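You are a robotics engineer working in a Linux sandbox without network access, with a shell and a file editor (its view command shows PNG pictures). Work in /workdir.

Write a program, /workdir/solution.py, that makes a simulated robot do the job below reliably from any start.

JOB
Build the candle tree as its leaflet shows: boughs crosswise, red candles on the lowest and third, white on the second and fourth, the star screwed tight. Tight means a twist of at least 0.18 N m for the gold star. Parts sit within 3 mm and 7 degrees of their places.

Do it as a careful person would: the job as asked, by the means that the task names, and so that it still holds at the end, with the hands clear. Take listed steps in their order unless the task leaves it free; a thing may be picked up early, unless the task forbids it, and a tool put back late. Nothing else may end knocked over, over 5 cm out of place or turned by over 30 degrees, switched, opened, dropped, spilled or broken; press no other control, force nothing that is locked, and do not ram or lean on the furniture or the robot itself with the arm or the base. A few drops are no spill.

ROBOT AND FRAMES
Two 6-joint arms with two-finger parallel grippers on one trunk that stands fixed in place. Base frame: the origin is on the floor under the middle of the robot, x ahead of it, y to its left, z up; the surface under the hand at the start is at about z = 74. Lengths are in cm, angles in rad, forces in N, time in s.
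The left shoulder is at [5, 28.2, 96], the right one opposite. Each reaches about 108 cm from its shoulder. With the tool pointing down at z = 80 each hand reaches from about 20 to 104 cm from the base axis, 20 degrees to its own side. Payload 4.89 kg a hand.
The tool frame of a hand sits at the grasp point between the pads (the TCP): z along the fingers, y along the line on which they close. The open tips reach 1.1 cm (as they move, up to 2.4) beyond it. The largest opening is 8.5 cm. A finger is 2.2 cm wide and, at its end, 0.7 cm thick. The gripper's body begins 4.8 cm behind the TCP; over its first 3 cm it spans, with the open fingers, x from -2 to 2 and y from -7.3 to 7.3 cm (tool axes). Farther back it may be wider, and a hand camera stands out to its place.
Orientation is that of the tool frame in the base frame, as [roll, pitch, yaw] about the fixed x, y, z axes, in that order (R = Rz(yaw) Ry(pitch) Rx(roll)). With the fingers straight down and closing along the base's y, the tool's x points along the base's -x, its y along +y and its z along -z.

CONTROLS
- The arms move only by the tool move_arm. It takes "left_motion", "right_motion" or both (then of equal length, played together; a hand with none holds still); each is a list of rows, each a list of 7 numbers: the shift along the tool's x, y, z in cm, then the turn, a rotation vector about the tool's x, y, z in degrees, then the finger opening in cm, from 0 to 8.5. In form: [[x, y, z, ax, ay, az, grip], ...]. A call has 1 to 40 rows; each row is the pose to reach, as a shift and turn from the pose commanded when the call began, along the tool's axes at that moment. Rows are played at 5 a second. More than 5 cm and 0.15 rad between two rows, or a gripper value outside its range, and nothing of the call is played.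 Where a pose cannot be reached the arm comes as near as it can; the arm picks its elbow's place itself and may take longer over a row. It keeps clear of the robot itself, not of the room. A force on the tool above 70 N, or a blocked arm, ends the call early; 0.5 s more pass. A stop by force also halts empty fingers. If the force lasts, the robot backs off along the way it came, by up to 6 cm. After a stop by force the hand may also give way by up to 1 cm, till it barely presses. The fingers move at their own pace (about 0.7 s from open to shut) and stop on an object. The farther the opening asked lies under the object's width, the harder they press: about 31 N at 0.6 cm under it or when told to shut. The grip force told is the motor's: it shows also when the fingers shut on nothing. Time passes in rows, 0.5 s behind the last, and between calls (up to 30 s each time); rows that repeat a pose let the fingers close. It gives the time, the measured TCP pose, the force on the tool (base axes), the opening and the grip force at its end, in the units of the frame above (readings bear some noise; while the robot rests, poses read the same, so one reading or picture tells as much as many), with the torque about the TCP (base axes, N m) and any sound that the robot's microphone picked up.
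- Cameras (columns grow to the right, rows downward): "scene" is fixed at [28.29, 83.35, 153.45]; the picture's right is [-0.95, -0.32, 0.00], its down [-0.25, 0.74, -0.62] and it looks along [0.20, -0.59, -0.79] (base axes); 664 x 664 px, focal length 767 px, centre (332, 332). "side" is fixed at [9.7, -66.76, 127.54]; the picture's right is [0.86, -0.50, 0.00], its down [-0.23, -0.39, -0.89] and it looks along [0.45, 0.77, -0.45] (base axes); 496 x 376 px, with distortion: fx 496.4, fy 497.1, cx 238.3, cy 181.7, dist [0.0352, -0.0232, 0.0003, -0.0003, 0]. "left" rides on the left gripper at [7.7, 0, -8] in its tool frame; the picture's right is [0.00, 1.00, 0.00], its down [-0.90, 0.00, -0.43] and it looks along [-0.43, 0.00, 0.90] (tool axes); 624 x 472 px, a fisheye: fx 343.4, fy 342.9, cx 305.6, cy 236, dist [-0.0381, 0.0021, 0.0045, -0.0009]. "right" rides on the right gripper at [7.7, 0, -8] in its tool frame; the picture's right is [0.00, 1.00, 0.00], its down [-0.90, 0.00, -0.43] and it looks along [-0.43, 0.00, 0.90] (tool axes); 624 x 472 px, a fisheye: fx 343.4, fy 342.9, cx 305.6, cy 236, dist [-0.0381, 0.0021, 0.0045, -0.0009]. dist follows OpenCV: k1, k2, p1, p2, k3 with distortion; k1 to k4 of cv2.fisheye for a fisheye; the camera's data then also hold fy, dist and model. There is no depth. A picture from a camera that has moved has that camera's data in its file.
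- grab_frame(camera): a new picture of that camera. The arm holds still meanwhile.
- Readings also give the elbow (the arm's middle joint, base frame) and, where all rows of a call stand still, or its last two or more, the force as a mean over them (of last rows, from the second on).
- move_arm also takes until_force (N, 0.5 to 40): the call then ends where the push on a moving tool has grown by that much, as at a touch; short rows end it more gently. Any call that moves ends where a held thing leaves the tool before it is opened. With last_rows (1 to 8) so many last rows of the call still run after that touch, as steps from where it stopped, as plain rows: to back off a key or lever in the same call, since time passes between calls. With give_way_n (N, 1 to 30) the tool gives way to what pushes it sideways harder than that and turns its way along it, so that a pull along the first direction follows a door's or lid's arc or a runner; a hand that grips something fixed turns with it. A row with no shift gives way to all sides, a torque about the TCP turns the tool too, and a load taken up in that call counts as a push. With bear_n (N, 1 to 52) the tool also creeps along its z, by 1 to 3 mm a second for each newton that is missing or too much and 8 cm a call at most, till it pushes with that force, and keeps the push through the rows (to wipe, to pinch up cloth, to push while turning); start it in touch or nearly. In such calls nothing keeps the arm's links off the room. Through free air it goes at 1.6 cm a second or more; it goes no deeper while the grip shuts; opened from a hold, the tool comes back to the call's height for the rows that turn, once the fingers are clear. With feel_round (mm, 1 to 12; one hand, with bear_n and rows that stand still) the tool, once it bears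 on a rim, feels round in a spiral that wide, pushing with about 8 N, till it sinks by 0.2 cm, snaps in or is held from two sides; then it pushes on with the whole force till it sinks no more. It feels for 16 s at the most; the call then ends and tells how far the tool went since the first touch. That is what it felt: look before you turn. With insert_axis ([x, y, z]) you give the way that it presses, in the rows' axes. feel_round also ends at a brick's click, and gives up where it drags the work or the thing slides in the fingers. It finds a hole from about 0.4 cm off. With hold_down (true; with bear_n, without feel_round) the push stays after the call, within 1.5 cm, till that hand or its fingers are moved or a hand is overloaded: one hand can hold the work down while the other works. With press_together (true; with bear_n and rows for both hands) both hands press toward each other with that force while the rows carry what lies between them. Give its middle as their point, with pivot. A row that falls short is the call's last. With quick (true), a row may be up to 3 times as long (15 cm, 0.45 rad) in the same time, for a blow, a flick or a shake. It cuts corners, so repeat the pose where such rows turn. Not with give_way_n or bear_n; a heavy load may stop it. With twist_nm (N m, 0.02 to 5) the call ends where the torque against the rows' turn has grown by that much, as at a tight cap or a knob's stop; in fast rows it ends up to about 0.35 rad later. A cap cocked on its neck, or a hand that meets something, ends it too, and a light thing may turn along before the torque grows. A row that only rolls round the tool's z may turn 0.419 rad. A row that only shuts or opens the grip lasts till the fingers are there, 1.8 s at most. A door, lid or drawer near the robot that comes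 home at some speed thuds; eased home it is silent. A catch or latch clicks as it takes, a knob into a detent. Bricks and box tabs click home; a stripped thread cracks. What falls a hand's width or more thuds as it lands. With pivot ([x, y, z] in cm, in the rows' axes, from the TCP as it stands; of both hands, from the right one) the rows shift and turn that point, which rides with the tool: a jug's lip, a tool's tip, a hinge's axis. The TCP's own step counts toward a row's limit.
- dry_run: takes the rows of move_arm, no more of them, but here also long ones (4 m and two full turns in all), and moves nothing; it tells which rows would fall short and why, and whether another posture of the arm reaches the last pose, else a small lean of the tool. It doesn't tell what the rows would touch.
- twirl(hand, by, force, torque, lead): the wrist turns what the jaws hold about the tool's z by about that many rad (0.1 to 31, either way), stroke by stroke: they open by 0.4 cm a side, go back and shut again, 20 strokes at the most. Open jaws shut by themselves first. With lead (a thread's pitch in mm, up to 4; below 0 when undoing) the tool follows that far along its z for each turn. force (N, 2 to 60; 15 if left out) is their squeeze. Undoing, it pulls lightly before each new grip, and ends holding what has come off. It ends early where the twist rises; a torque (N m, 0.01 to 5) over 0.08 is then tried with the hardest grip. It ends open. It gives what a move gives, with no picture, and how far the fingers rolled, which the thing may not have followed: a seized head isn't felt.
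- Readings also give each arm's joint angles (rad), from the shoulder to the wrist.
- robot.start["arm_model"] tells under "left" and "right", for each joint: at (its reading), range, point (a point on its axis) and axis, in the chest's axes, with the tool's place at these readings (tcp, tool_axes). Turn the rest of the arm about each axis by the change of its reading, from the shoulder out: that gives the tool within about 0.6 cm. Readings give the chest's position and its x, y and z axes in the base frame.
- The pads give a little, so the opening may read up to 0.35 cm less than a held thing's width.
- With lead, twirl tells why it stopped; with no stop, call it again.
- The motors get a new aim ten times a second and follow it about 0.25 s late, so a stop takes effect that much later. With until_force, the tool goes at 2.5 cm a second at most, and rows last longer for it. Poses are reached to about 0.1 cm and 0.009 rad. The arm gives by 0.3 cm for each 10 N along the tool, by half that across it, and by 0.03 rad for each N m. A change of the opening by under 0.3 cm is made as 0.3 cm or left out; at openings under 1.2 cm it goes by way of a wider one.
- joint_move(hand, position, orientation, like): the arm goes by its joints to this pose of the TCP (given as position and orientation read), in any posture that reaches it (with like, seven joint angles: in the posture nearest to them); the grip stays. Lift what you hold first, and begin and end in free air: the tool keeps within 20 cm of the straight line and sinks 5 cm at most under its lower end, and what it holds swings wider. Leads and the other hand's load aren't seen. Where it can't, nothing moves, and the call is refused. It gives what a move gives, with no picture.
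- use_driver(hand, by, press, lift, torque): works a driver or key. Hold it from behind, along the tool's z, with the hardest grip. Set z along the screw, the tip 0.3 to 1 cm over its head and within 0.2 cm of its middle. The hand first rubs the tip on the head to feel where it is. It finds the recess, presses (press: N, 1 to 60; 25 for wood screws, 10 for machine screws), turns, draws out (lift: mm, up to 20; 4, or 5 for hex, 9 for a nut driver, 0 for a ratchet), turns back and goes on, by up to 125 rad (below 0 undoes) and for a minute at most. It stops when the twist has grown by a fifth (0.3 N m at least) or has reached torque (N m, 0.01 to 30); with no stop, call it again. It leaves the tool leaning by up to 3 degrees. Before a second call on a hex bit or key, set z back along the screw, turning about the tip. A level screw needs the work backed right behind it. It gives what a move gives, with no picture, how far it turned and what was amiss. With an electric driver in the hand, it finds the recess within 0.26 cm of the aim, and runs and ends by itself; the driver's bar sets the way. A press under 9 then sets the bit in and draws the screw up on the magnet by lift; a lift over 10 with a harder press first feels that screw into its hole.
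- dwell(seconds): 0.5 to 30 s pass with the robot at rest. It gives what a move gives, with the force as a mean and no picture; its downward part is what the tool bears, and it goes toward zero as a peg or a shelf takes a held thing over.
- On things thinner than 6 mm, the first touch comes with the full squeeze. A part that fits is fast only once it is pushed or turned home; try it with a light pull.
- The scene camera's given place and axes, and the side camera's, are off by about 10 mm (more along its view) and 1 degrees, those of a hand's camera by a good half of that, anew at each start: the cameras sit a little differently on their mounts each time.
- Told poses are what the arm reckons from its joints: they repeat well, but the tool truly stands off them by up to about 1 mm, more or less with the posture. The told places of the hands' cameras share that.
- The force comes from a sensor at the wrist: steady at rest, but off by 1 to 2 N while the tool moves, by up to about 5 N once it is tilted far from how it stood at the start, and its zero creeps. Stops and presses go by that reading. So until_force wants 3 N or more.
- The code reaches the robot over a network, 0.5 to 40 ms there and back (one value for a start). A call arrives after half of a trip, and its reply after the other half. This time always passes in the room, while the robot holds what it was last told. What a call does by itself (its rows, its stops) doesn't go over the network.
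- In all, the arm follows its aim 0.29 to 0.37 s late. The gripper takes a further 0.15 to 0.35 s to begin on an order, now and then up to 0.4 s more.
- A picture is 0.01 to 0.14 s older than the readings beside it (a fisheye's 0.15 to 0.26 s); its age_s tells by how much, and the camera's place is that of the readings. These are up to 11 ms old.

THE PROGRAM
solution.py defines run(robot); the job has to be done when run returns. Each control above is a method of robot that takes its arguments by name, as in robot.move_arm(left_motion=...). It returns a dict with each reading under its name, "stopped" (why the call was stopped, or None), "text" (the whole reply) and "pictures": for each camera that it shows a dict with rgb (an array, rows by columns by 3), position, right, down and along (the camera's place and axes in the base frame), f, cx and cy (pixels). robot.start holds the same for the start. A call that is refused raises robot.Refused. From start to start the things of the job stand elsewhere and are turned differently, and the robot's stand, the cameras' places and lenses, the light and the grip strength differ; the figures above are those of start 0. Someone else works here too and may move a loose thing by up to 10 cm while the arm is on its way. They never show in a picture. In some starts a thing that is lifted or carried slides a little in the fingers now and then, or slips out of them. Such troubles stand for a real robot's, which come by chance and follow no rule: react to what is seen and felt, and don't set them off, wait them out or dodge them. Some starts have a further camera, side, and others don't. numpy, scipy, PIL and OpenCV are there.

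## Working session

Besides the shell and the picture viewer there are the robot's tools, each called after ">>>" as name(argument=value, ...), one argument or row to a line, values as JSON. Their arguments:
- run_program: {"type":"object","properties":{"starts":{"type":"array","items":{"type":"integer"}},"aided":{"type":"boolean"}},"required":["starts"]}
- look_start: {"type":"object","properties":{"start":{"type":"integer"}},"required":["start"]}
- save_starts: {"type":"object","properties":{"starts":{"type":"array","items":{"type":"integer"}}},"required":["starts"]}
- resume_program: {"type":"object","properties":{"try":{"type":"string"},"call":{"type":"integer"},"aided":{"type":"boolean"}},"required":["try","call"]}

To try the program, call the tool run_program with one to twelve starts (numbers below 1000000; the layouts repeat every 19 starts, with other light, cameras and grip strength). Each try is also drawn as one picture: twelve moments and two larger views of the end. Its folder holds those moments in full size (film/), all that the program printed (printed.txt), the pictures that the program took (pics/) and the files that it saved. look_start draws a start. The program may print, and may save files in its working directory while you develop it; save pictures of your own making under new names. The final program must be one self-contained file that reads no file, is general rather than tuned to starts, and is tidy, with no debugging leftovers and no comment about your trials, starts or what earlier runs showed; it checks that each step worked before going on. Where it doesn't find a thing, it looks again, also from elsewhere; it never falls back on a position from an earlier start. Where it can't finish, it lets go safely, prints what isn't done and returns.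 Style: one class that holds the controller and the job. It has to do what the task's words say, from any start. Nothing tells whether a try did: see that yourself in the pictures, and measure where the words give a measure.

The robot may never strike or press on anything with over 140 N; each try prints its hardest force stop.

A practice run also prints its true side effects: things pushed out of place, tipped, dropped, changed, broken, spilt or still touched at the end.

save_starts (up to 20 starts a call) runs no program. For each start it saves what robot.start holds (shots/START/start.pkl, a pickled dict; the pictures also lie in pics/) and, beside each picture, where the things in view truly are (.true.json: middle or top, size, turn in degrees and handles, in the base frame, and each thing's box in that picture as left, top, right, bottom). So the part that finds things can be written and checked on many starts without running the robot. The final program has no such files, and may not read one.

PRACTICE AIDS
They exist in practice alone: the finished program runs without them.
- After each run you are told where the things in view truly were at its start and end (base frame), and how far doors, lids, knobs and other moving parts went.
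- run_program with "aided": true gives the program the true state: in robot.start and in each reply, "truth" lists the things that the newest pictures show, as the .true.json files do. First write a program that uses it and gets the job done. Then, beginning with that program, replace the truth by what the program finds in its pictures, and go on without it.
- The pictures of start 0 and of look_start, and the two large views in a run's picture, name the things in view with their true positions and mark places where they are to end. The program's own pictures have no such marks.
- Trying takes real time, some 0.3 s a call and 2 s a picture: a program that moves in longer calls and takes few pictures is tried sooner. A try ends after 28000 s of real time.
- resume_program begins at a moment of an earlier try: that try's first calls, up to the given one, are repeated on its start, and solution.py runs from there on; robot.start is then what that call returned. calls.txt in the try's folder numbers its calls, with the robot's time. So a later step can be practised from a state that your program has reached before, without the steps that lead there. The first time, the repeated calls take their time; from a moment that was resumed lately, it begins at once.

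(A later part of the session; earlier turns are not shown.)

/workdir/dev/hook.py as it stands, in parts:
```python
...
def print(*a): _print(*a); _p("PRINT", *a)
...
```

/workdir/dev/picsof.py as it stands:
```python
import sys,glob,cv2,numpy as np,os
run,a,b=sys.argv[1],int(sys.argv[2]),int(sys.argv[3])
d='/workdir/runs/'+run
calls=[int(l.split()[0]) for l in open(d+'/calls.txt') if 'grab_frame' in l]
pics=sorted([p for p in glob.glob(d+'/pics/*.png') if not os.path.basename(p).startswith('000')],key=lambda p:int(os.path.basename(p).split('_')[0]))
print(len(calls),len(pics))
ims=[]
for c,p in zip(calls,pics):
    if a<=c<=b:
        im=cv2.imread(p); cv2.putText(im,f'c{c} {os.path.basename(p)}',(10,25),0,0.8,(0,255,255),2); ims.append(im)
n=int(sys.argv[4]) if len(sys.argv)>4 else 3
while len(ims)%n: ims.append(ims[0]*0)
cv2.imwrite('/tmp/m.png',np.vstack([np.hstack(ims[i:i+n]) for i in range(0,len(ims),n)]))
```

```bash
cd /workdir && awk '$2>490 && $2<700' runs/054_start104/calls.txt | awk '{printf "%s:%s:%s  ",$1,$2,substr($4,1,4)}'; python - <<'E'
import cv2
im=cv2.imread('/workdir/runs/054_start104/film/05_759s.png'); print(im.shape)
h,w=im.shape[:2]
c=im[int(h*.33):int(h*.72),int(w*.24):int(w*.63)]
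cv2.imwrite('/tmp/c.png',cv2.resize(c,None,fx=3.5,fy=3.5,interpolation=cv2.INTER_CUBIC))
E
```

```text
312:491.0:move  313:492.0:dwel  314:492.0:grab  315:493.5:move  316:494.3:move  317:496.5:move  318:497.5:dwel  319:497.5:grab  320:499.0:move  321:499.8:move  322:502.0:move  323:503.1:dwel  324:503.1:grab  325:504.5:move  326:506.1:move  327:507.2:dwel  328:507.2:grab  329:507.3:dry_  330:508.9:move  331:510.7:move  332:517.5:move  333:518.5:dwel  334:518.5:grab  335:519.7:move  336:522.7:move  337:523.7:dwel  338:523.7:grab  339:526.1:move  340:527.7:move  341:530.0:move  342:530.0:dry_  343:534.8:move  344:535.8:dwel  345:535.8:grab  346:537.8:move  347:538.8:dwel  348:538.8:grab  349:541.1:move  350:544.1:move  351:545.3:move  352:547.1:move  353:550.1:move  354:551.8:move  355:553.7:move  356:555.1:move  357:556.5:move  358:557.5:dwel  359:557.5:grab  360:558.9:move  361:561.1:move  362:562.1:dwel  363:562.1:grab  364:563.6:move  365:564.6:dwel  366:564.6:grab  367:566.3:move  368:567.3:dwel  369:567.3:grab  370:568.8:move  371:569.8:dwel  372:569.8:grab  373:571.5:move  374:572.5:dwel  375:572.5:grab  376:574.1:move  377:575.1:dwel  378:575.1:grab  379:576.6:move  380:577.6:dwel  381:577.6:grab  382:584.8:dry_  383:589.5:move  384:590.5:dwel  385:590.5:grab  386:595.9:move  387:599.5:move  388:600.5:dwel  389:600.5:grab  390:602.2:move  391:603.2:dwel  392:603.2:grab  393:604.9:move  394:605.9:dwel  395:605.9:grab  396:607.4:move  397:608.4:dwel  398:608.4:grab  399:610.1:move  400:611.1:dwel  401:611.1:grab  402:612.8:move  403:613.8:dwel  404:613.8:grab  405:615.4:move  406:616.4:dwel  407:616.4:grab  408:625.6:move  409:627.5:move  410:628.5:dwel  411:628.5:grab  412:630.3:move  413:631.4:dwel  414:631.4:grab  415:633.2:move  416:634.2:dwel  417:634.2:grab  418:636.1:move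  419:637.1:dwel  420:637.1:grab  421:641.0:move  422:642.0:dwel  423:642.0:grab  424:643.7:move  425:644.7:dwel  426:644.7:grab  427:646.6:move  428:647.6:dwel  429:647.6:grab  430:649.3:move  431:650.3:dwel  432:650.3:grab  433:655.8:move  434:656.8:dwel  435:656.8:grab  436:658.7:move  437:659.7:dwel  438:659.7:grab  439:661.6:move  440:662.6:dwel  441:662.6:grab  442:664.3:move  443:665.3:dwel  444:665.3:grab  445:669.2:move  446:671.1:move  447:672.1:dwel  448:672.1:grab  449:674.0:move  450:675.0:dwel  451:675.0:grab  452:676.9:move  453:677.9:dwel  454:677.9:grab  455:679.8:move  456:680.8:dwel  457:680.8:grab  458:684.7:move  459:685.7:dwel  460:685.7:grab  461:687.3:move  462:688.4:dwel  463:688.4:grab  464:690.2:move  465:691.2:dwel  466:691.2:grab  467:692.9:move  468:693.9:dwel  469:693.9:grab  470:699.4:move  (400, 640, 3)
```

View /tmp/c.png

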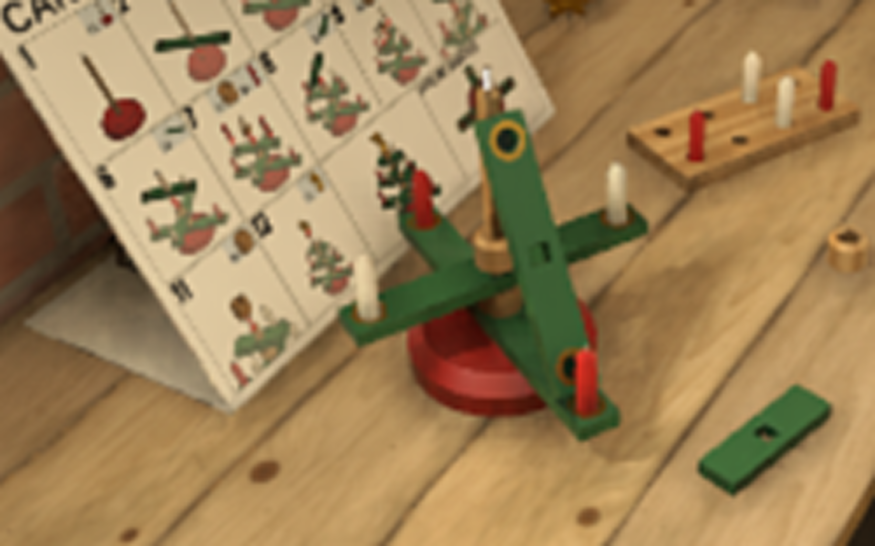

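```bash
cd /workdir && wc src/*.py && sed -n 1,420p src/6_job.py
```

```text
   201    958   7652 src/1_geometry.py
   135    951   7861 src/2_survey.py
   118    692   5410 src/3_parts.py
   287   2062  16040 src/4_fit.py
   179   1352   9816 src/5_plan.py
  1010   6012  54793 src/6_job.py
  1930  12027 101572 total
# ---------------------------------------------------------------- the robot at work

NUDGES = np.vstack([np.zeros(3), circle(0.1, 0, count=6), circle(0.2, 0, count=8)])  # to feel for a hole
SCATTER = np.repeat((0.06, 0.3), 3)  # of the poses that an arm reaches
AWKWARD = 7.0  # the cost of a plan from which it is better to move the part first
TIGHT = 0.26  # N m; the job asks for at least 0.18


class TreeBuilder:
    """The controller and the job. A step that goes amiss raises RuntimeError and is then tried again."""

    def __init__(self, robot):
        self.robot = robot
        self.setbacks = (RuntimeError, ValueError, robot.Refused)
        self.failures, self.balks, self.trim, self.cleared = 0, dict.fromkeys(HANDS, 0), 0.0, []
        self.chance = np.random.default_rng(0)
        self.reading = robot.start
        chest = shift(*self.reading["chest position"]) @ shift(z=-TABLE)
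        chest[:3, :3] = np.transpose(self.reading["chest axes"])
        self.arms = {hand: arm_geometry(robot.start["arm_model"][hand], chest) for hand in HANDS}
        for hand, arm in self.arms.items():
            self.arms[OTHER[hand]].neighbour = upper_arm(arm, PARKED[hand])
        self.table = dict.fromkeys(HANDS, TABLE)
        self.mount = dict.fromkeys(HANDS, shift())
        self.tint = dict.fromkeys(HANDS)
        self.held = dict.fromkeys(HANDS)
        self.aim = {hand: self.pose(hand) for hand in HANDS}
        self.opening = {hand: min(8.5, self.width(hand)) for hand in HANDS}
        self.relief = np.full(PLAN, -1, np.float32)
        self.clutter = np.full(PLAN, -99, np.float32)
        self.doubt = np.zeros(PLAN, int)
        self.stand = make_stand()
        self.tree = [self.stand]
        self.post_measured = False
        self.boughs = [make_bough(length, colour) for length, colour in LEAFLET]
        self.candles = [make_candle(colour) for _, colour in LEAFLET * 2 if colour]
        self.loose = self.boughs + [make_star()] + self.candles + [make_bead() for _ in LEAFLET]

    # ---- moving

    def pose(self, hand):
        pose = shift(*self.reading[hand + "_position"]) @ shift(z=-self.table[hand])
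        pose[:3, :3] = Rotation.from_euler("xyz", self.reading[hand + "_orientation"]).as_matrix()
        return pose

    def force(self, hand):
        return np.array(self.reading[hand + "_ft_force"])

    def width(self, hand):
        return self.reading[hand + "_width"]

    def twist(self, hand):
        return self.reading[hand + "_ft_torque"][2]

    def rows(self, hand, poses):
        rows, spin = [], np.zeros(3)
        for pose in poses:
            row = as_vector(inv(self.aim[hand]) @ pose)
            spin = min((row[3:] + whole * unit(row[3:]) for whole in (0, -360)), key=lambda way: norm(way - spin))
            rows.append(np.r_[row[:3], spin, self.opening[hand]].tolist())
        return rows

    def move(self, hand, *goals, opening=None, step=4.0, step_angle=7.5, free=False, **options):
        """Moves through the goals. False if the arm stopped short of the last.

        Rows count from the commanded pose, the aim. As the arm gives under load, a reading
        corrects the aim only in free air and after a stop."""
        if opening is not None:
            self.opening[hand] = opening
        poses = trace(self.arms[hand], (self.aim[hand], *goals), step, step_angle)
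        while poses:
            rows = list(itertools.takewhile(lambda row: norm(row[3:6]) < 200, self.rows(hand, poses[:40])))
            self.reading = self.robot.move_arm(**{hand + "_motion": rows}, **options)
            self.aim[hand], poses = poses[len(rows) - 1], poses[len(rows):]
            error = as_vector(inv(self.aim[hand]) @ self.pose(hand))
            DBG("move", self, hand, self.aim[hand], error, options)
            stopped = self.reading["stopped"] or norm(error[:3]) > 1 or norm(error[3:]) > 4
            if free or stopped:
                self.aim[hand] = self.aim[hand] @ motion(error - 0.75 * np.clip(error, -SCATTER, SCATTER))
            self.check_grip(hand)
            if stopped:
                return False
        return True

    def go(self, hand, *goals, **options):
        """Moves through free air. A hand that is balked backs off, and does the rest of the step by feel."""
        start = self.aim[hand]
        if self.balks[hand] or self.trim:
            options.setdefault("until_force", 15)
        if not self.move(hand, *goals, free=True, **options):
            self.balks[hand] += 1
            way = [start] + trace(self.arms[hand], (start, *goals), 1.0, 5)
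            reached = np.argmin([norm(as_vector(inv(pose) @ self.aim[hand]) / SCATTER) for pose in way])
            self.move(hand, *way[reached::-1][:5], free=True, until_force=15)
            raise RuntimeError(f"the {hand} hand was stopped on its way")

    def set_fingers(self, hand, opening):
        self.move(hand, self.aim[hand], self.aim[hand], opening=opening)

    def check_grip(self, hand):
        """Notices a slip. The fingers then open, as they may have shut on the post instead."""
        held = self.held[hand]
        if held and (self.width(hand) < held.width / 2 or "left the tool" in str(self.reading["stopped"])):
            self.release(hand)
            lose(held.part)
            raise RuntimeError(f"the {held.part.name} slipped out of the fingers")

    def reachable(self, hand, *tools):
        """Whether the robot confirms that the hand can go to these poses in turn, each time from above."""
        arm, start = self.arms[hand], self.aim[hand]
        stops = [raised(arm, tool, height) for tool in (start, *tools) for height in (30, 0, 30)]
        try:
            reply = self.robot.dry_run(**{hand + "_motion": self.rows(hand, trace(arm, stops[1:], 30, 45))})
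        except self.robot.Refused:
            return False
        DBG("dry", reply["text"])
        return "every row is in reach" in reply["text"]

    def things(self, *without):
        return [part for part in self.tree + self.loose
                if part.pose is not None and not any(part is other for other in without)]

    def racked(self):
        return [part for part in self.things() if part.kind == "candle" and abs(part.pose[2, 3] - RACK_FLOOR) < 0.03]

    def maps(self, *without):
        """The relief shows things a little too wide; their outlines are trimmed where there is no other way."""
        return obstacle_maps(cv2.erode(self.clutter, disc(self.trim)), self.things(*without))

    def roomy(self, hand, tool, maps, margin):
        """Whether the hand, with what it holds, keeps off the table and this margin from everything on it."""
        width, held = round(self.width(hand)), self.held[hand]
        load = [apply(held.inner, held.part.skin[::5])] if held else []
        points = apply(tool, np.vstack([*hand_points(width), *load]))
        return (hazard(self.arms[hand], tool, width, maps) < np.inf and points[:, 2].min() > 1
                and gap(maps, points, 0.8) >= margin)

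    def travel(self, hand, goal, opening=None):
        """Goes up, across and down to the goal.

        The stand may have been moved, so an empty hand crosses above the post and comes down beside it by feel."""
        arm, maps, start = self.arms[hand], self.maps(), self.aim[hand]
        low = 0 if self.held[hand] or apart(start, goal) < 8 else STUD_TOP + 5
        step, hub = 3.0 if self.held[hand] else 4.5, shift(50, 22 * SIDE[hand], 30) @ pointing()
        for stops, margin, lowest in (([goal], 2.0, low), ([hub, goal], 2.0, low), ([goal], 0.25, 36)):
            line = [start] + trace(arm, [start] + stops, step - 0.1, 7.2)
            for height in np.arange(max(lowest, min(start[2, 3], goal[2, 3])), 48, 2.5):
                way = [raised(arm, tool, height) for tool in line]
                if not all(self.roomy(hand, tool, maps, margin) for tool in trace(arm, way, 2.3, 8)):
                    continue
                if opening not in (None, self.opening[hand]) and way[0] is not start:
                    self.go(hand, way.pop(0), step=step)
                if self.held[hand] or goal[2, 3] > STUD_TOP or apart(goal, self.stand.pose) > 22:
                    return self.go(hand, *way, goal, opening=opening, step=step)
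                self.go(hand, *way, opening=opening, step=step)
                return self.go(hand, goal, until_force=10)
        self.balks[hand] += 1
        raise RuntimeError(f"there is no free way for the {hand} hand")

    def park(self, hand):
        if norm(as_vector(inv(PARKED[hand]) @ self.aim[hand])) > 2:
            self.travel(hand, PARKED[hand])

    def lookout(self, hand, tool, rise):
        """A pose above the given one, moved on if there is room, so that the camera looks down on the spot."""
        maps, pose, onward = self.maps(), shift(z=rise) @ tool, shift(*-1.5 * unit(tool[:2, 0]))
        for _ in range(0 if self.balks[hand] else 4):
            if self.roomy(hand, onward @ pose, maps, 1.25):
                pose = onward @ pose
        return pose

    # ---- looking

    def look(self, hand):
        self.reading = self.robot.dwell(seconds=0.5)
        self.check_grip(hand)
        picture = self.robot.grab_frame(camera=hand)["pictures"][hand]
        view = make_view(picture, hand, self.pose(hand), self.width(hand))
        view.told = shift(z=-self.table[hand]) @ view.told
        view.tint = self.tint[hand]
        view.loads = [placed(held.part, self.pose(side) @ held.inner) for side, held in self.held.items() if held]
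        set_mount(view, self.mount[hand])
        DBG("look", self, view)
        return view

    def overview(self, hand, stations):
        """Pictures from high above the table; a station is the camera's x and y and the hand's yaw and tilt."""
        self.park(OTHER[hand])
        views = []
        for x, y, yaw, tilt in stations:
            tool = shift(x, y, 42) @ pointing(yaw, tilt) @ shift(*-CAMERA)
            if self.roomy(hand, tool, self.maps(), 2.0):
                self.travel(hand, tool, opening=0)
                views.append(self.look(hand))
        return views

    def sweep(self, hand, offset=0):
        """An overview of this hand's half of the table."""
        side = SIDE[hand]
        rows = ((39, (49, 35, 21, 7), 0, 10), (52, (1, 14, 28, 42), 85, 12), (65, (49, 35, 21, 7), -60, 0))
        return self.overview(hand, [(x + offset, 13 + side * (y + offset), side * yaw, tilt - 18 * (k == 2))
                                    for x, ys, yaw, tilt in rows for k, y in enumerate(ys)])

    def prepare(self):
        """Surveys the table with both hands and calibrates their cameras on it."""
        for hand in HANDS:
            self.go(hand, at_height(self.aim[hand], 38), opening=0)
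        everything = []
        for hand in HANDS:
            views = []
            for offset in (0, -5):
                views += self.sweep(hand, offset)
                self.tint[hand] = table_tint(views)
                for view in views:
                    view.tint = self.tint[hand]
                result = calibrate(views)
                if result:
                    break
            else:
                raise RuntimeError(f"the {hand} camera could not be calibrated")
            self.mount[hand], rise = result
            self.table[hand] += rise
            self.aim[hand] = shift(z=-rise) @ self.aim[hand]
            DBG("cal", hand, as_vector(self.mount[hand]), rise)
            for view in views:
                view.told, view.tool = shift(z=-rise) @ view.told, shift(z=-rise) @ view.tool
                set_mount(view, self.mount[hand])
            everything += views
        self.take_stock(everything)
        if not self.missing():
            self.doubt[self.clutter > 3.5] = 2  # what stands there is no part of the kit
        return True

    def take_stock(self, views):
        """Brings the places of the parts and the map of all other things up to date."""
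        scene = read_scene(views)
        wall = far_edge(np.maximum(self.relief, scene.measured))
        scene.low &= self.doubt < 2
        scene.low[wall - 6:] = False
        if self.stand.pose is not None and not self.post_measured:
            whole = joined(self.tree)
            detect([whole], [], scene)
            facing = whole.pose[:, 0] @ self.stand.pose[:, 0] > 0
            self.follow_tree(upright(whole.pose) @ turn(z=0 if facing else 180))
        for part in self.loose:
            if part.pose is not None and scene.measured[cells(middle(part))] >= 0:
                result = measure_loose(part, part.pose, nearest_views(views, middle(part), 4), self.things(part))
                part.pose, part.last_seen = (result.pose, None) if believable(part, result, True) else (None, part.pose)
        detect(self.missing(), self.things(), scene)

        measured = scene.measured.copy()
        measured[cv2.dilate(top_map(self.things()), disc(1.5)) > 0] = 0
        measured[cv2.dilate(top_map(self.racked()), disc(1.75)) > 0] = 2
        measured[cv2.dilate(top_map(self.tree[1:]), disc(5)) > 0] = -1
        self.relief = np.where(measured >= 0, measured, self.relief)
        heights = cv2.morphologyEx(filled(self.relief), cv2.MORPH_OPEN, disc(0.75))
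        self.clutter = np.where(heights > 1.2, heights, -99).astype(np.float32)
        self.clutter[wall:] = 200
        DBG("stock", self, scene)

    def missing(self):
        return [part for part in self.tree + self.loose
                if part.pose is None and not any(held and held.part is part for held in self.held.values())]

    def look_round(self, place):
        """An overview of the surroundings of a place, taken with a free hand."""
        x, y = np.clip(place[0, 3] - 4, 42, 66), np.clip(place[1, 3], -35, 60)
        hand = max((hand for hand in HANDS if not self.held[hand]), key=lambda hand: SIDE[hand] * (y - 5))
        spots = [(x, y), *(circle(10, 0, count=6)[:, :2] + (x, y))]
        return self.overview(hand, [(*spot, 0, np.clip(spot[0] - place[0, 3] + 12, -5, 25)) for spot in spots])

    def search(self, name):
        """Looks for lost parts where they were last seen, and for the part of this name all over the table."""
        for part in self.missing():
            if part.pose is None and part.last_seen is not None:
                views, part.last_seen = self.look_round(part.last_seen), None
                if not (part.host and self.confirm(part, views)):
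                    part.host = None
                    self.take_stock(views)
        for offset in (4, -4):
            wanted = [part for part in self.loose if part.name == name]
            if self.stand.pose is None or 0 < len(wanted) == sum(part.name == name for part in self.missing()):
                self.take_stock([view for hand in HANDS if not self.held[hand] for view in self.sweep(hand, offset)])

    def distrust(self, part):
        """Counts a loose part as lost. A spot that disappoints twice is left out of later searches."""
        self.doubt += cv2.dilate(top_map([part]), disc(1)) > 0
        lose(part)

    def locate(self, part, views):
        """Measures a loose part from close by."""
        result = measure_loose(part, part.pose, views, self.things(part))
        newest = fit(part, result.pose, views[-1:], (0.1, 0.1, 0.1, 1, 1, 1), self.things(part))
        DBG("locate", part.name, round(result.score, 2), round(result.marks, 2), round(newest.score, 2))
        if not (believable(part, result, expected=True) and newest.score > 0.3):
            self.distrust(part)
            raise RuntimeError(f"the {part.name} is not where it was")
        part.pose = shift(z=max(0.0, -0.1 - apply(result.pose, part.skin)[:, 2].min())) @ result.pose

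    def follow_tree(self, pose):
        change = pose @ inv(self.stand.pose)
        for part in self.tree:
            part.pose = change @ part.pose

    def locate_tree(self, views):
        result = fit(joined(self.tree), self.stand.pose, views, (0.3, 0.3, 0.005, 0.01, 0.01, 0.01))
        DBG("tree", self, result)
        if not believable(self.stand, result, expected=True):
            self.post_measured = False
            self.take_stock(self.look_round(self.stand.pose))
            raise RuntimeError("the stand is not where it was")
        self.follow_tree(upright(result.pose))

    def measure_post(self):
        """Finds how the square post is turned, from right above: by its outline, or by the boughs on it."""
        maps, whole = self.maps(), joined(self.tree)
        options = [(hazard(self.arms[hand], tool, 4, maps) + abs(yaw) / 200 + self.handicap(hand), hand, tool)
                   for hand in HANDS if not self.held[hand] for yaw in range(-150, 151, 30)
                   for tool in [shift(*self.stand.pose[:2, 3], STUD_TOP + 11) @ pointing(yaw) @ shift(*-CAMERA)]]
        _, hand, tool = min(options, key=lambda option: option[0])
        self.park(OTHER[hand])
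        self.travel(hand, shift(z=5) @ tool)
        before = self.stand.pose
        self.locate_tree([self.look(hand)])
        found, views = self.stand.pose, []
        for offset in circle(1.2, 0, count=3):
            self.go(hand, shift(*offset) @ found @ inv(before) @ tool)
            views.append(self.look(hand))
        self.locate_tree(views[-1:])
        if apart(found, self.stand.pose) > 0.5:
            raise RuntimeError("the stand has been moved")
        spread = (0.3, 0.3, 0.1, 0.3, 0.3, 40)
        best = max((fit(whole, self.stand.pose @ turn(z=yaw), views, spread) for yaw in range(-75, 91, 15)),
                   key=lambda result: result.score)
        self.follow_tree(upright(fit(whole, best.pose, views, spread).pose))
        self.post_measured = True
        DBG("post", self)

    def check_held(self, hand, view, swivel=3):
        """Measures how the held part sits in the fingers now; it can slide along them and swivel between them."""
        held = self.held[hand]
        grip, spread = inv(held.inner), (0.2 if held.part.kind == "bough" else 0.05, 0.05, 0.25, 0.2, swivel, 0.2)
        pivot = shift(*apply(grip, (0, 0, 1.5))) @ turn(z=bearing(grip[:, 1]) - 90)
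        model = Record(**{**vars(held.part), "marks": held.part.marks + held.part.creases})
        result = fit(model, view.tool @ held.inner, [view], spread, self.things(), pivot=pivot)
        DBG("held", self, hand, as_vector(inv(view.tool @ held.inner) @ result.pose), result)
        if result.score > 0.4:
            held.inner = inv(view.tool) @ result.pose

    # ---- picking up

    def pick_options(self, part, purpose, maps):
        """All ways to take a loose part, cheapest first."""
        options = [Record(cost=cost + grasp.cost - 0.01 * SIDE[hand] * pose[1, 3], hand=hand, part=part, grasp=grasp,
                          pose=pose)
                   for hand in HANDS for grasp in grasps(part, purpose)
                   for cost, pose in grasp_options(self.arms[hand], part.pose, grasp, maps, twins(part))[:3]]
        return sorted(options, key=lambda option: option.cost)

    def handicap(self, hand):
        """An extra cost that varies the choices after setbacks, so that one plan does not fail again and again."""
        return 2 * self.balks[hand] + self.chance.uniform(0, self.failures // 2)

    def first_reachable(self, plans):
        """The cheapest plan that is in reach."""
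        for plan in sorted(plans, key=lambda plan: plan.cost + self.handicap(plan.hand)):
            arm = self.arms[plan.hand]
            if len(arm.barred) < 30 and plan.cost + sum(posture(arm, tool).strain for tool in plan.tools) < np.inf:
                self.park(OTHER[plan.hand])
                if self.reachable(plan.hand, *plan.tools):
                    return plan
                tool = plan.tools[-1 if self.reachable(plan.hand, plan.tools[0]) else 0]
                arm.barred.append(apply(tool, (0, 0, -arm.hand)))
                DBG("unreachable", plan.hand, tool[:3, 3])
        return None

    def take_hold(self, plan):
        """Goes to a part, measures it twice on the way down and closes the fingers on it."""
        hand, part, grasp = plan.hand, plan.part, plan.grasp
        part.pose = plan.pose
        self.travel(hand, self.lookout(hand, part.pose @ grasp.tool, 10), opening=grasp.opening)
        views = [self.look(hand)]
        self.locate(part, views)
        self.go(hand, shift(z=10) @ part.pose @ grasp.tool)
        self.descend(hand, shift(z=4) @ part.pose @ grasp.tool)
        views.append(self.look(hand))
        self.locate(part, views)
        self.descend(hand, shift(z=3) @ part.pose @ grasp.tool, part.pose @ grasp.tool)
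        self.close(hand, part, grasp)

    def pick(self, plan):
        """Takes hold of a part and lifts it, first drawing it out if it lies under a bough."""
        self.take_hold(plan)
        tool, roof = self.aim[plan.hand], cv2.dilate(top_map(self.tree[1:]), disc(0.5))
        points = apply(tool @ self.held[plan.hand].inner, plan.part.skin)
        outward, drawn = unit((tool - self.stand.pose)[:3, 3] * (1, 1, 0)), np.array([0, 0, 0.3])
        while (roof[cells(points + drawn)] > points[:, 2].max()).any() and norm(drawn) < 20:
            drawn += 0.5 * outward
        self.move(plan.hand, *(shift(*drawn) @ shift(z=z) @ tool for z in (0, 3)), step=0.5, until_force=15)

    def descend(self, hand, *goals):
        """Goes down with a light touch. If something is in the way, backs off and looks at the place again."""
        start = self.aim[hand]
        if not self.move(hand, *goals, step=0.5, until_force=5) and norm((self.aim[hand] - goals[-1])[:3, 3]) > 0.3:
            self.go(hand, at_height(self.aim[hand], start[2, 3] + 3), step=1)
            self.take_stock(self.look_round(goals[-1]))
            raise RuntimeError(f"something is in the way of the {hand} hand")

    def close(self, hand, part, grasp):
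        self.set_fingers(hand, 0)
        if abs(self.width(hand) - grasp.width + 0.1) > 0.4:
            self.set_fingers(hand, grasp.opening)
            lose(part)
            raise RuntimeError(f"the fingers missed the {part.name}")
        slip = (inv(self.pose(hand)) @ part.pose @ grasp.tool)[:3, 3]
        self.held[hand] = Record(part=part, width=grasp.width, inner=shift(slip[0], 0, slip[2]) @ inv(grasp.tool),
                                 origin=part.pose, tries=3 if part.kind in ("candle", "star") else 1)
        DBG("closed", self, hand, part)
        part.pose = None
```

```bash
cd /workdir && python dev/picsof.py 054_start104 334 366 3 && sed -n 420,1010p src/6_job.py | head -c 29000
```

```text
645 645

    def release(self, hand, room=1.2):
        held, self.held[hand] = self.held[hand], None
        held.part.pose = self.pose(hand) @ held.inner
        self.set_fingers(hand, held.width + room)

    def rise(self, hand, height=4):
        self.go(hand, shift(z=height) @ self.aim[hand], step=1)

    def seat_options(self, hand, part, seat, tool, width, maps):
        """The turns of a part in its seat at which the hand, holding it so, has room, cheapest first."""
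        changes = [change for change in twins(part) if lean(change) < 1]
        options, grasp = [], Record(tool=tool, opening=width + 1.2)
        for cost, pose in grasp_options(self.arms[hand], seat, grasp, maps, changes):
            change = inv(seat) @ pose
            if part.kind == "candle":
                sight = np.linspace(apply(pose @ tool, CAMERA), apply(seat, (0, 0, 2)), 30)
                cost += 0.5 * abs((change @ tool)[1, 1]) + 3 * (gap(maps, sight, 0) < 1.25)
            options.append((cost, change))
        return sorted(options, key=lambda option: option[0])

    def mount_plans(self, part, seat, maps):
        """The ways to take a loose part that also let the hand put it into the seat."""
        plans, at_seat = [], {}
        for plan in self.pick_options(part, "mount", maps):
            key = (plan.hand, plan.grasp.tool.tobytes())
            if key not in at_seat:
                at_seat[key] = self.seat_options(plan.hand, part, seat, plan.grasp.tool, plan.grasp.width, maps)
            for cost, change in at_seat[key][:2]:
                tools = [pose @ plan.grasp.tool for pose in (plan.pose, seat @ change)]
                plans.append(Record(**{**vars(plan), "cost": plan.cost + cost}, goal=seat @ change, tools=tools))
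        return plans

    def fetch(self, name, seat):
        """Gets a part of this name into a hand, ready for the seat, or else moves a part to make that possible."""
        parts = [part for part in self.loose if part.name == name and part.pose is not None]
        if not parts:
            raise RuntimeError(f"no {name} was found")
        plans = [plan for part in parts for plan in self.mount_plans(part, seat, self.maps(part))]
        for plan in plans:
            plan.cost -= 0.3 * max(0, 22 - apart(plan.pose, self.stand.pose))  # what lies near the tree goes first
        plan = self.first_reachable(plans)
        DBG("plan", name, len(plans), plan and (plan.hand, round(plan.cost, 2), [as_vector(t @ inv(pointing())) for t in plan.tools]))
        if plan:
            if not (plan.cost > AWKWARD and self.set_aside(plan.part, seat) or self.make_way(plan)):
                self.pick(plan)
        elif not any(lying(part) and self.pass_over(part) or self.unblock(part, seat) for part in parts):
            self.trim = min(self.trim + 0.5, 1.5)
            raise RuntimeError(f"there is no room to handle the {name}")

    def unblock(self, part, seat=None):
        """Moves a part that is hard to get at, or the neighbour that is most in its way. False if nothing helps."""
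        def ways(others):
            maps = self.maps(part, *others)
            direct = [] if seat is None else self.mount_plans(part, seat, maps)
            return len(direct + self.pick_options(part, "shift", maps))

        if self.tip_over(part) or self.set_aside(part, seat):
            return True
        near = [other for other in self.things(part, *self.tree)
                if min(apart(other.pose, place) for place in (part.pose, self.stand.pose)) < 18]
        near.sort(key=lambda other: (-ways([other]), apart(other.pose, part.pose)))
        return (ways(near) > ways([]) and any(self.set_aside(other) for other in near[:3])
                or part.kind == "bough" and self.drag_clear(part))

    def drag_clear(self, bough):
        """Draws a hemmed-in bough toward the open with the fingertips on its top. False if that gains no room."""
        maps, points = self.maps(bough), apply(bough.pose, bough.skin[::20])
        room = np.minimum(self.bare_table(maps), 4)
        offset = max(circle(4, 0, count=16), key=lambda way: room[cells([points + way / 2, points + way])].mean())
        top, plans = upright(bough.pose, middle(bough)[2] + BOUGH_HEIGHT / 2), []
        for hand, yaw, tilt in itertools.product(HANDS, (-90, 90), (0, -22, 22)):
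            tool = top @ shift(z=0.6 + abs(tilt) / 50) @ pointing(yaw, tilt) @ shift(z=-2.4)
            tools = [tool, shift(*offset) @ tool]
            cost = abs(tilt) / 20 + sum(hazard(self.arms[hand], pose, 1.5, maps) for pose in tools)
            plans.append(Record(cost=cost, hand=hand, tools=tools))
        plan = room[cells(points + offset)].mean() > room[cells(points)].mean() + 0.4 and self.first_reachable(plans)
        if not plan:
            return False
        DBG("drag", bough.name, offset, plan.hand, plan.cost)
        self.reach_for(bough, plan, 1.5)
        if not self.move(plan.hand, shift(z=-1.2) @ plan.tools[0], step=0.1, until_force=3):
            self.move(plan.hand, shift(*offset) @ self.aim[plan.hand], step=0.3, bear_n=6)
        self.rise(plan.hand)
        return True

    def tip_over(self, part):
        """Nudges over a bough that stands on its edge. False if there is no need or no room for that."""
        if part.kind != "bough" or abs(part.pose[2, 2]) > 0.7:
            return False
        maps, plans = self.maps(part), []
        for hand, yaw, along, side in itertools.product(HANDS, (0, 180), (0, -4, 4), (-1, 1)):
            tools = [upright(part.pose @ shift(along, 0, 0.6 + side * z), 4.6) @ pointing(yaw) for z in (2.8, -0.6)]
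            cost = abs(along) / 10 + sum(hazard(self.arms[hand], tool, 0, maps) for tool in tools)
            plans.append(Record(cost=cost, hand=hand, tools=tools))
        plan = self.first_reachable(plans)
        if not plan:
            return False
        DBG("tip", part.name, plan.hand, plan.cost)
        self.reach_for(part, plan, 0)
        self.move(plan.hand, plan.tools[1], step=0.3, until_force=6)
        self.rise(plan.hand)
        return True

    def reach_for(self, part, plan, opening):
        """Brings the fingertips to where they begin to push a part, which will then have to be found anew."""
        self.travel(plan.hand, shift(z=6) @ plan.tools[0], opening=opening)
        self.locate(part, [self.look(plan.hand)])
        self.descend(plan.hand, plan.tools[0])
        lose(part)

    def meeting(self, plan, grasp):
        """The pose of a part at which it can best change hands, and which of its twins the taker grasps."""
        part, taker, maps, options = plan.part, OTHER[plan.hand], self.maps(plan.part), []
        slope, changes = 45, [change for change in twins(part) if abs((change @ grasp.tool)[0, 1]) > 0.99]
        if part.kind == "bough":
            slope, changes = 90, [shift()]
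        for x, y, z, change in itertools.product((46, 52, 58), range(-24, 33, 8), (14, 22, 32), changes):
            pose = shift(x, y, z) @ turn(z=90 * SIDE[taker]) @ turn(y=slope)
            points = apply(pose, part.skin[::5])
            if points[:, 2].min() > 4 and gap(maps, points, 1) >= 3:
                tools = {plan.hand: pose @ plan.grasp.tool, taker: pose @ change @ grasp.tool}
                cost = sum(hazard(self.arms[hand], shift(z=-5) @ tool @ shift(z=-back), 5, maps)
                           for hand, tool in tools.items() for back in (0, 10))
                options.append((cost + z / 100 + 5 / (1 + apart(pose, self.stand.pose)), pose, change))
        return min(options, key=lambda option: option[0])[1:]

    def pass_over(self, part):
        """Picks up a part as it lies and gives it to the other hand, which takes it from its top."""
        plans = self.pick_options(part, "pass", self.maps(part))
        for plan in plans:
            plan.tools = [plan.pose @ plan.grasp.tool]
        plan = self.first_reachable(plans)
        if not plan:
            return False
        giver, taker = plan.hand, OTHER[plan.hand]
        grasp = grasps(placed(part, shift()), "pass")[0]
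        pose, change = self.meeting(plan, grasp)
        self.pick(plan)
        self.travel(giver, pose @ plan.grasp.tool)
        self.check_held(giver, self.look(giver))
        pose = self.pose(giver) @ self.held[giver].inner @ change
        self.travel(taker, pose @ grasp.tool @ shift(-3, 0, -10), opening=grasp.opening + 1)
        views = []
        for back in (3.5, 0):
            views.append(self.look(taker))
            self.check_grip(giver)
            result = fit(part, pose, views, (0.2, 0.2, 0.15, 1, 2, 1))
            DBG("pass", as_vector(inv(pose) @ result.pose), result.score)
            pose = result.pose if result.score > 0.35 else pose
            self.go(taker, pose @ grasp.tool @ shift(z=-back), step=0.5, until_force=6)
        self.close(taker, placed(part, pose), grasp)
        self.held[taker].part = part
        self.release(giver)
        part.pose = None
        self.go(giver, self.aim[giver] @ shift(z=-10), step=1.5)
        self.park(giver)
        return True

    def effort(self, part, maps):
        """The cost of the easiest grasp of a part."""
        return min((cost for grasp in grasps(part, "pass" if lying(part) else "mount") for hand in HANDS
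                    for cost, _ in grasp_options(self.arms[hand], part.pose, grasp, maps, twins(part))),
                   default=np.inf)

    def bare_table(self, maps):
        """Plan map of the distance to the nearest thing, edge of the table or place that has not been seen."""
        bare = cv2.morphologyEx(np.uint8((self.relief >= 0) & (self.relief < 1.2)), cv2.MORPH_CLOSE, disc(0.75))
        return CELL * ndimage.distance_transform_edt(cv2.erode(bare, disc(0.5), borderValue=0) * (maps[..., 0] < 0))

    def resting_places(self, part, pose, maps):
        """Copies of a part on bare spots clear of the tree, the near and roomy ones first."""
        room, centre = self.bare_table(maps), middle(placed(part, pose))
        centred = shift(*-centre[:2], -apply(pose, part.skin)[:, 2].min()) @ pose
        spots = [spot for spot in grid(3.0).reshape(-1, 3) if room[cells(spot)] > 3.5 and spot[0] < 78]
        for spot in sorted(spots, key=lambda spot: abs(norm(spot - centre) - 12) - 4 * min(room[cells(spot)], 7)):
            for yaw in (0, 45, -45, 90, -90):
                goal = placed(part, shift(*spot) @ turn(z=yaw) @ centred)
                points = apply(goal.pose, part.skin)[:, :2]
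                if room[cells(points)].min() > 2.2 and norm(points - self.stand.pose[:2, 3], axis=1).min() > 19:
                    yield goal

    def carry_plans(self, options, goal, maps, limit):
        """Those ways to take a part that also let the hand put it down at the goal, at a cost under the limit."""
        plans = []
        for option in options:
            tool = option.pose @ option.grasp.tool
            tools = [tool, goal @ inv(option.part.pose) @ tool]
            if hazard(self.arms[option.hand], tools[1], option.grasp.opening, maps) < limit:
                plans.append(Record(**vars(option), tools=tools))
        return plans

    def set_aside(self, part, seat=None):
        """Moves a part to where it is easy to take, and to bring to the seat if one is given. False if it can't."""
        maps = self.maps(part)
        options = self.pick_options(part, "shift", maps)[:8]
        for goal in itertools.islice(self.resting_places(part, settled(part), maps), 150 if options else 0):
            plans = self.carry_plans(options, goal.pose, maps, 0.6)
            handy = plans and self.effort(goal, maps) < 2
            if handy and seat is not None and not lying(part):
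                handy = any(way.cost < AWKWARD - 1 for way in self.mount_plans(goal, seat, maps))
            plan = handy and self.first_reachable(plans)
            if plan:
                DBG("aside", part.name, middle(goal), round(plan.cost, 2))
                self.pick(plan)
                self.set_down(plan.hand, plan.tools[1])
                self.cleared.append(part)
                return True
        return False

    def set_down(self, hand, tool):
        """Takes what the hand holds to a place on the table, lowers it till it touches and lets go."""
        held = self.held[hand]
        held.part.host = None
        self.travel(hand, shift(z=4) @ tool)
        drop = apply(self.aim[hand] @ held.inner, held.part.skin)[:, 2].min()
        if self.move(hand, shift(z=0.6 - drop) @ self.aim[hand], step=0.4, until_force=5):
            self.move(hand, shift(z=-0.8) @ self.aim[hand], step=0.1, until_force=3)
        self.release(hand)
        self.rise(hand)

    def make_way(self, plan):
        """Sets aside a loose part that the tree would cover or hem in after this plan. False if there is none."""
        tree = self.tree + [placed(plan.part, plan.goal)]
        later, roof = obstacle_maps(self.clutter, tree), cv2.dilate(top_map(tree[1:]), disc(0.75))
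        near = [part for part in self.things(plan.part, *self.tree, *self.cleared)
                if apart(part.pose, self.stand.pose) < 28]
        return any(self.unblock(part) for part in near
                   if roof[cells(apply(part.pose, part.skin))].max() > 0
                   or self.effort(part, later) > (5 if part.kind == "candle" else 2))

    def site_cost(self, pose, racked, margin):
        """How awkward the two lowest levels are to build on a stand at this pose; infinite if there is no room."""
        maps, costs = obstacle_maps(self.clutter, racked + [placed(self.stand, pose)]), []
        for level, model in enumerate(self.boughs[:2]):
            bough = placed(model, pose @ bough_seat(level))
            tips = apply(bough.pose, bough.skin[abs(bough.skin[:, 0]) > 7])
            if gap(maps, tips, 0) < margin or any(norm((tips - middle(candle))[:, :2], axis=1).min() < 1.5 + margin
                                                  for candle in racked):
                return np.inf
            parts = [bough] + [placed(self.candles[0], bough.pose @ seat) for seat in cup_seats(bough)]
            costs += [self.effort(part, maps) for part in parts]
        bare = obstacle_maps(self.clutter, racked)
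        trapped = any(not self.pick_options(part, "shift", maps) and self.pick_options(part, "shift", bare)
                      for part in self.things(self.stand, *racked) if apart(part.pose, pose) < 25)
        DBG("costs", np.array(costs), trapped)
        return np.inf if trapped or max(costs) > 3 - margin else sum(costs)

    def settle_stand(self):
        """Chooses the way that the lowest bough will point. If neither has room, slides the stand and gives False."""
        racked, here = self.racked(), self.stand.pose
        costs = [self.site_cost(here @ turn(z=yaw), racked, 0.5) for yaw in (0, 90)]
        DBG("site", costs)
        if min(costs) < np.inf:
            self.stand.pose = here @ turn(z=90 * np.argmin(costs))
            return True
        maps, fixed = self.maps(self.stand), obstacle_maps(self.clutter, racked)
        room, options = self.bare_table(fixed), self.pick_options(self.stand, "shift", maps)
        for offset in np.vstack([circle(distance, 0, count=16) for distance in (2.5, 4.5, 7, 10, 14)]):
            goal = shift(*offset) @ here
            clear = room[cells(here[:3, 3] + np.outer(np.linspace(0, 1, 9), offset))]
            if (clear[-1] < 7 or clear.min() < min(clear[0] - CELL, 7)
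                    or all(self.site_cost(goal @ turn(z=yaw), racked, 1.25) == np.inf for yaw in (0, 90))):
                continue
            track = top_map([placed(self.stand, shift(*offset * share) @ here) for share in (0.25, 0.5, 0.75, 1)])
            track = cv2.dilate(track, disc(0.5))
            hit = [part for part in self.things(self.stand) if track[cells(apply(part.pose, part.skin))].max() > 0]
            if any(self.set_aside(part) for part in hit):
                return False
            plan = not hit and self.first_reachable(self.carry_plans(options, goal, maps, 3))
            if plan:
                DBG("aside", "stand", goal[:3, 3], plan.cost)
                self.post_measured = False
                self.take_hold(plan)
                tools = [shift(*offset * share) @ shift(z=z) @ self.aim[plan.hand]
                         for share, z in ((0, 0.6), (1, 0.6), (1, 0))]
                self.move(plan.hand, *tools, step=0.3, until_force=30)
                self.release(plan.hand, 2)
                self.stand.pose = upright(self.stand.pose)
                return False
        raise RuntimeError("the stand has no room for the boughs")

    # ---- building

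    def take_aim(self, hand, above):
        """Measures the tree and the held part from either side of a pose at which the part would hide the stand."""
        aside, swivel = (6, 3) if self.held[hand].part.kind == "bough" else (2.5, 1)
        maps, sights, views = self.maps(), [above @ shift(y=side * aside) for side in (-1, 1)], []
        for sight in [sight for sight in sights if self.roomy(hand, sight, maps, 1.25)] or [above]:
            self.travel(hand, sight)
            views.append(self.look(hand))
        self.check_held(hand, views[-1], swivel)
        self.locate_tree(views)

    def thread(self, hand):
        """Guides the held bough or bead down the post till it rests."""
        held, part = self.held[hand], self.held[hand].part
        floor, offset = part.seat[2, 3], np.zeros(2)

        def tool(height):
            return shift(*offset) @ at_height(self.stand.pose @ part.seat, height) @ inv(held.inner)

        self.take_aim(hand, tool(STUD_TOP + 2.5))
        self.go(hand, tool(STUD_TOP + 2.5), tool(STUD_TOP + 0.8), step=1.5)
        free, snags, spins = self.force(hand), 0, iter((-4, 8, -12, 16, -8))
        stages = [POST_TOP - depth for depth in (0.55, 1.2, 2.5, 8, 14) if POST_TOP - depth > floor + 1] + [floor + 0.6]
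        while stages and snags < 5:
            went = self.move(hand, tool(stages[0]), until_force=10, step=0.25 if stages[0] > 18 or snags else 0.5)
            height = (self.pose(hand) @ held.inner)[2, 3]
            if not went:
                self.move(hand, tool(height - 0.2), step=0.1)  # a light press tells which way the post pushes
            push = (self.force(hand) - free)[:2]
            DBG("thread", went, round(height, 2), self.force(hand) - free, offset, self.twist(hand))
            if norm(push) > 1.2:
                offset += min(0.03 * norm(push), 0.08) * unit(push)
            elif not went and part.kind == "bough" and height > POST_TOP - 1.2:
                self.follow_tree(self.stand.pose @ turn(z=next(spins)))
            if went and norm(push) > 3.5 and snags < 1.5:
                snags += 0.5  # it rubs, and is eased over before it goes on
            elif went:
                stages.pop(0)
            else:
                snags += 1 if height > POST_TOP - 1.2 else 3  # lower down, pushing only wedges the part
                self.go(hand, tool(height + 0.6), step=0.3)
        touched = not stages and not self.move(hand, tool(floor - 0.7), step=0.1, until_force=5)
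        DBG("seated", touched, round((self.pose(hand) @ held.inner)[2, 3] - floor, 2), self.force(hand) - free)
        if not touched:
            self.post_measured = False
            self.go(hand, tool(STUD_TOP + 2.5), step=0.5)
            raise RuntimeError(f"the {part.name} does not go down the post")

    def plant(self, hand):
        """Sets the held candle into its cup. Where it catches on the rim, the bough dips and shows that."""
        held, part = self.held[hand], self.held[hand].part

        def tool(rise):
            cup = part.host.pose @ part.seat
            return upright(cup, cup[2, 3] + rise) @ inv(held.inner)

        self.travel(hand, self.lookout(hand, tool(0), 5))
        views = [self.look(hand)]
        self.locate_tree(views)
        self.locate_bough(part.host, views)
        self.go(hand, tool(5), tool(2.4), step=1.5)
        views.append(self.look(hand))
        self.check_held(hand, views[-1])
        self.locate_bough(part.host, views)
        above, below = tool(1.3), tool(0.15)
        for nudge in NUDGES[:7]:
            self.go(hand, shift(*nudge) @ above, step=0.5)
            self.move(hand, shift(*nudge) @ below, step=0.15, until_force=5)
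            self.locate_bough(part.host, [self.look(hand)])
            error = inv(part.host.pose @ part.seat) @ self.pose(hand) @ held.inner
            DBG("planted", self, hand, nudge, as_vector(error))
            if error[2, 3] < 0.55:
                return
            self.go(hand, shift(*nudge) @ above, step=0.3)
        raise RuntimeError(f"the {part.name} does not go into its cup")

    def locate_bough(self, bough, views):
        """Measures a bough on the tree, where it has some play to swing and to see-saw."""
        result = fit(bough, bough.pose, views, (0.1, 0.1, 0.1, 1, 3, 3), self.things(bough))
        DBG("bough", as_vector(inv(bough.pose) @ result.pose), round(result.score, 2), round(result.marks, 2))
        if result.score < 0.4:
            raise RuntimeError(f"the {bough.name} does not show on the tree")
        for part in self.tree:
            if part.host is bough:
                part.pose = result.pose @ inv(bough.pose) @ part.pose
        bough.pose = result.pose

    def crown(self, hand):
        """Sets the held star on the stud, on which it sinks till the thread begins."""
        held = self.held[hand]

        def tool(height):
            return at_height(self.stand.pose @ held.part.seat, height) @ inv(held.inner)

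        self.travel(hand, self.lookout(hand, tool(STUD_TOP), 3))
        views = [self.look(hand)]
        self.locate_tree(views)
        self.go(hand, tool(STUD_TOP + 3))
        views.append(self.look(hand))
        self.check_held(hand, views[-1], swivel=0.8)
        self.locate_tree(views)
        for nudge in NUDGES:
            self.move(hand, shift(*nudge) @ tool(STUD_TOP + 0.6), step=0.5, until_force=8)
            touched = not self.move(hand, shift(*nudge) @ tool(POST_TOP - 0.3), step=0.1, until_force=4)
            height = (self.pose(hand) @ held.inner)[2, 3]
            DBG("star down", touched, nudge, height, self.force(hand))
            if touched and height < STUD_TOP - 0.5:
                return
            held.inner = held.inner @ shift(z=min(0, STUD_TOP + 0.1 - height))  # an early touch shows that it has slid
            self.go(hand, shift(*nudge) @ tool(STUD_TOP + 0.6), step=0.5)
        raise RuntimeError("the star does not go onto the stud")

    def tighten(self, star):
        """Turns the star clockwise, half a turn at a time, till the wrist feels that it is tight."""
        grasp, maps, offset = grasps(star, "mount")[0], self.maps(star), np.zeros(2)

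        def tool(yaw):
            return shift(*(self.stand.pose[:2, 3] + offset), star.pose[2, 3]) @ turn(z=yaw) @ grasp.tool

        def cost(hand, yaw):
            worst = max(hazard(self.arms[hand], shift(z=rise) @ tool(yaw + angle), 8, maps)
                        for angle in range(-15, 196, 15) for rise in (0, 6))
            return (worst + self.handicap(hand) + apart(self.aim[hand], star.pose) / 20
                    + abs(bearing(-tool(yaw + 90)[:, 0])) / 500)

        hand, last = min(itertools.product(HANDS, range(0, 360, 15)), key=lambda option: cost(*option))
        self.park(OTHER[hand])
        self.travel(hand, shift(z=6) @ tool(last + 90), opening=8)
        views = [self.look(hand)]
        self.locate_tree(views)
        seen = max((fit(star, star.pose @ turn(z=yaw), views, (0.1, 0.1, 0.2, 1, 1, 10)) for yaw in range(0, 180, 15)),
                   key=lambda result: result.score)
        yaw = bearing(seen.pose[:, 0])
        DBG("staryaw", yaw, bearing(star.pose[:, 0]), seen.score)
        for _ in range(20):
            first = tool(last + 10 + (yaw - last - 10) % 180)
            self.go(hand, at_height(first, self.aim[hand][2, 3]), step_angle=15)
            self.descend(hand, first)
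            self.set_fingers(hand, 0)
            if abs(self.width(hand) - grasp.width) < 0.4:
                self.move(hand, tool(last), step_angle=6, bear_n=7, twist_nm=TIGHT - 0.02)
            push, twist = self.force(hand), self.twist(hand)
            DBG("stroke", _, self.pose(hand)[:3, 3], bearing(self.pose(hand)[:, 0]), push, twist, self.reading["stopped"])
            yaw, gripped = bearing((self.pose(hand) @ inv(grasp.tool))[:, 0]), abs(self.width(hand) - grasp.width) < 0.4
            self.set_fingers(hand, 8)
            offset += 0.015 * np.clip(push - self.force(hand), -4, 4)[:2]
            DBG("  twist", self.twist(hand) - twist, offset, self)
            tight = self.twist(hand) - twist >= TIGHT
            if tight or not gripped:
                break
        star.pose = shift(*star.pose[:3, 3]) @ turn(z=yaw)
        self.rise(hand, 6)
        if not gripped and seen.score < 0.5:
            self.remount(star)
        if not (gripped and tight):
            raise RuntimeError("the star is not tight")
        return True

    def sits(self, part, views):
        """Whether the pictures show a part in its seat."""
        views = nearest_views(views, (part.host.pose @ part.seat)[:3, 3], 7) or views
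        if part.host is not self.stand:
            self.locate_bough(part.host, views)
        goal = part.host.pose @ part.seat
        floor = goal[2, 3] + (1.2 if part.kind == "candle" else -1)
        result = fit(part, goal, views, (0.1, 0.1, 0.4, 3, 3, 3), self.things(part), floor=floor)
        error = inv(goal) @ result.pose
        DBG("sits", part.name, as_vector(error), round(result.score, 2), round(result.marks, 2))
        return result.score > 0.5 and norm(error[:3, 3]) < (0.9 if part.kind == "star" else 0.35) and lean(error) < 6

    def confirm(self, part, views):
        """Counts a part as mounted if it sits in its seat, and as lost if not. The star is judged by touch."""
        if views and not self.sits(part, views):
            lose(part)
            return False
        if views:
            part.pose = part.host.pose @ part.seat
        self.loose = [other for other in self.loose if other is not part]
        self.tree.append(part)
        DBG("added", self, part)
        return True

    def add(self, name, host, seat):
        """Works toward getting a part of this name into a seat, given in the frame of the part that carries it.

        Gives the part once it is there."""
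        for hand, held in self.held.items():
            if held:
                held.tries -= 1
                if held.tries <= 0 or held.part.name != name:
                    self.put_away(hand)
        if self.failures in (4, 7, 10):
            for part in self.things(*self.tree):
                if part.name == name:
                    self.distrust(part)
        count = len(self.tree)
        self.search(name)
        if len(self.tree) > count:
            return self.tree[-1]
        if self.stand.pose is None:
            raise RuntimeError("no stand was found")
        if not self.post_measured:
            self.measure_post()
        if not any(self.held.values()) and (count > 1 or self.settle_stand()):
            self.fetch(name, host.pose @ seat)
        hand = next((hand for hand in HANDS if self.held[hand]), None)
        return hand and self.mount_part(hand, host, seat)

    def mount_part(self, hand, host, seat):
        """Puts the held part into its seat and lets go. Gives the part if it then sits there."""
        held, part = self.held[hand], self.held[hand].part
        goal, grip = host.pose @ seat, inv(held.inner)
        options = self.seat_options(hand, part, goal, grip, held.width, self.maps())
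        plan = self.first_reachable([Record(cost=cost, hand=hand, seat=seat @ change, tools=[goal @ change @ grip])
                                     for cost, change in options])
        if not plan:
            held.tries = 0
            raise RuntimeError(f"there is no room to mount the {part.name} as it is held")
        part.host, part.seat = host, plan.seat
        {"candle": self.plant, "star": self.crown}.get(part.kind, self.thread)(hand)
        self.release(hand)
        self.rise(hand)
        return self.confirm(part, [] if part.kind == "star" else [self.look(hand)]) and part

    def put_away(self, hand):
        """Sets what the hand holds back on the table where it lay, or else on a bare spot, its held side up."""
        held, maps, grip = self.held[hand], self.maps(), inv(self.held[hand].inner)
        rest = max(held.part.rests, key=lambda rest: lean(rest @ grip))
        yaw = bearing(self.aim[hand][:, 1]) - bearing((rest @ grip)[:, 1])
        goals = self.resting_places(held.part, shift(*self.aim[hand][:2, 3]) @ turn(z=yaw) @ rest, maps)
        if (self.failures < 3 and abs(held.origin[2, 3]) < 0.1 and lean(held.origin) < 1
                and gap(maps, apply(held.origin, held.part.skin), 0) >= 0.75):
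```

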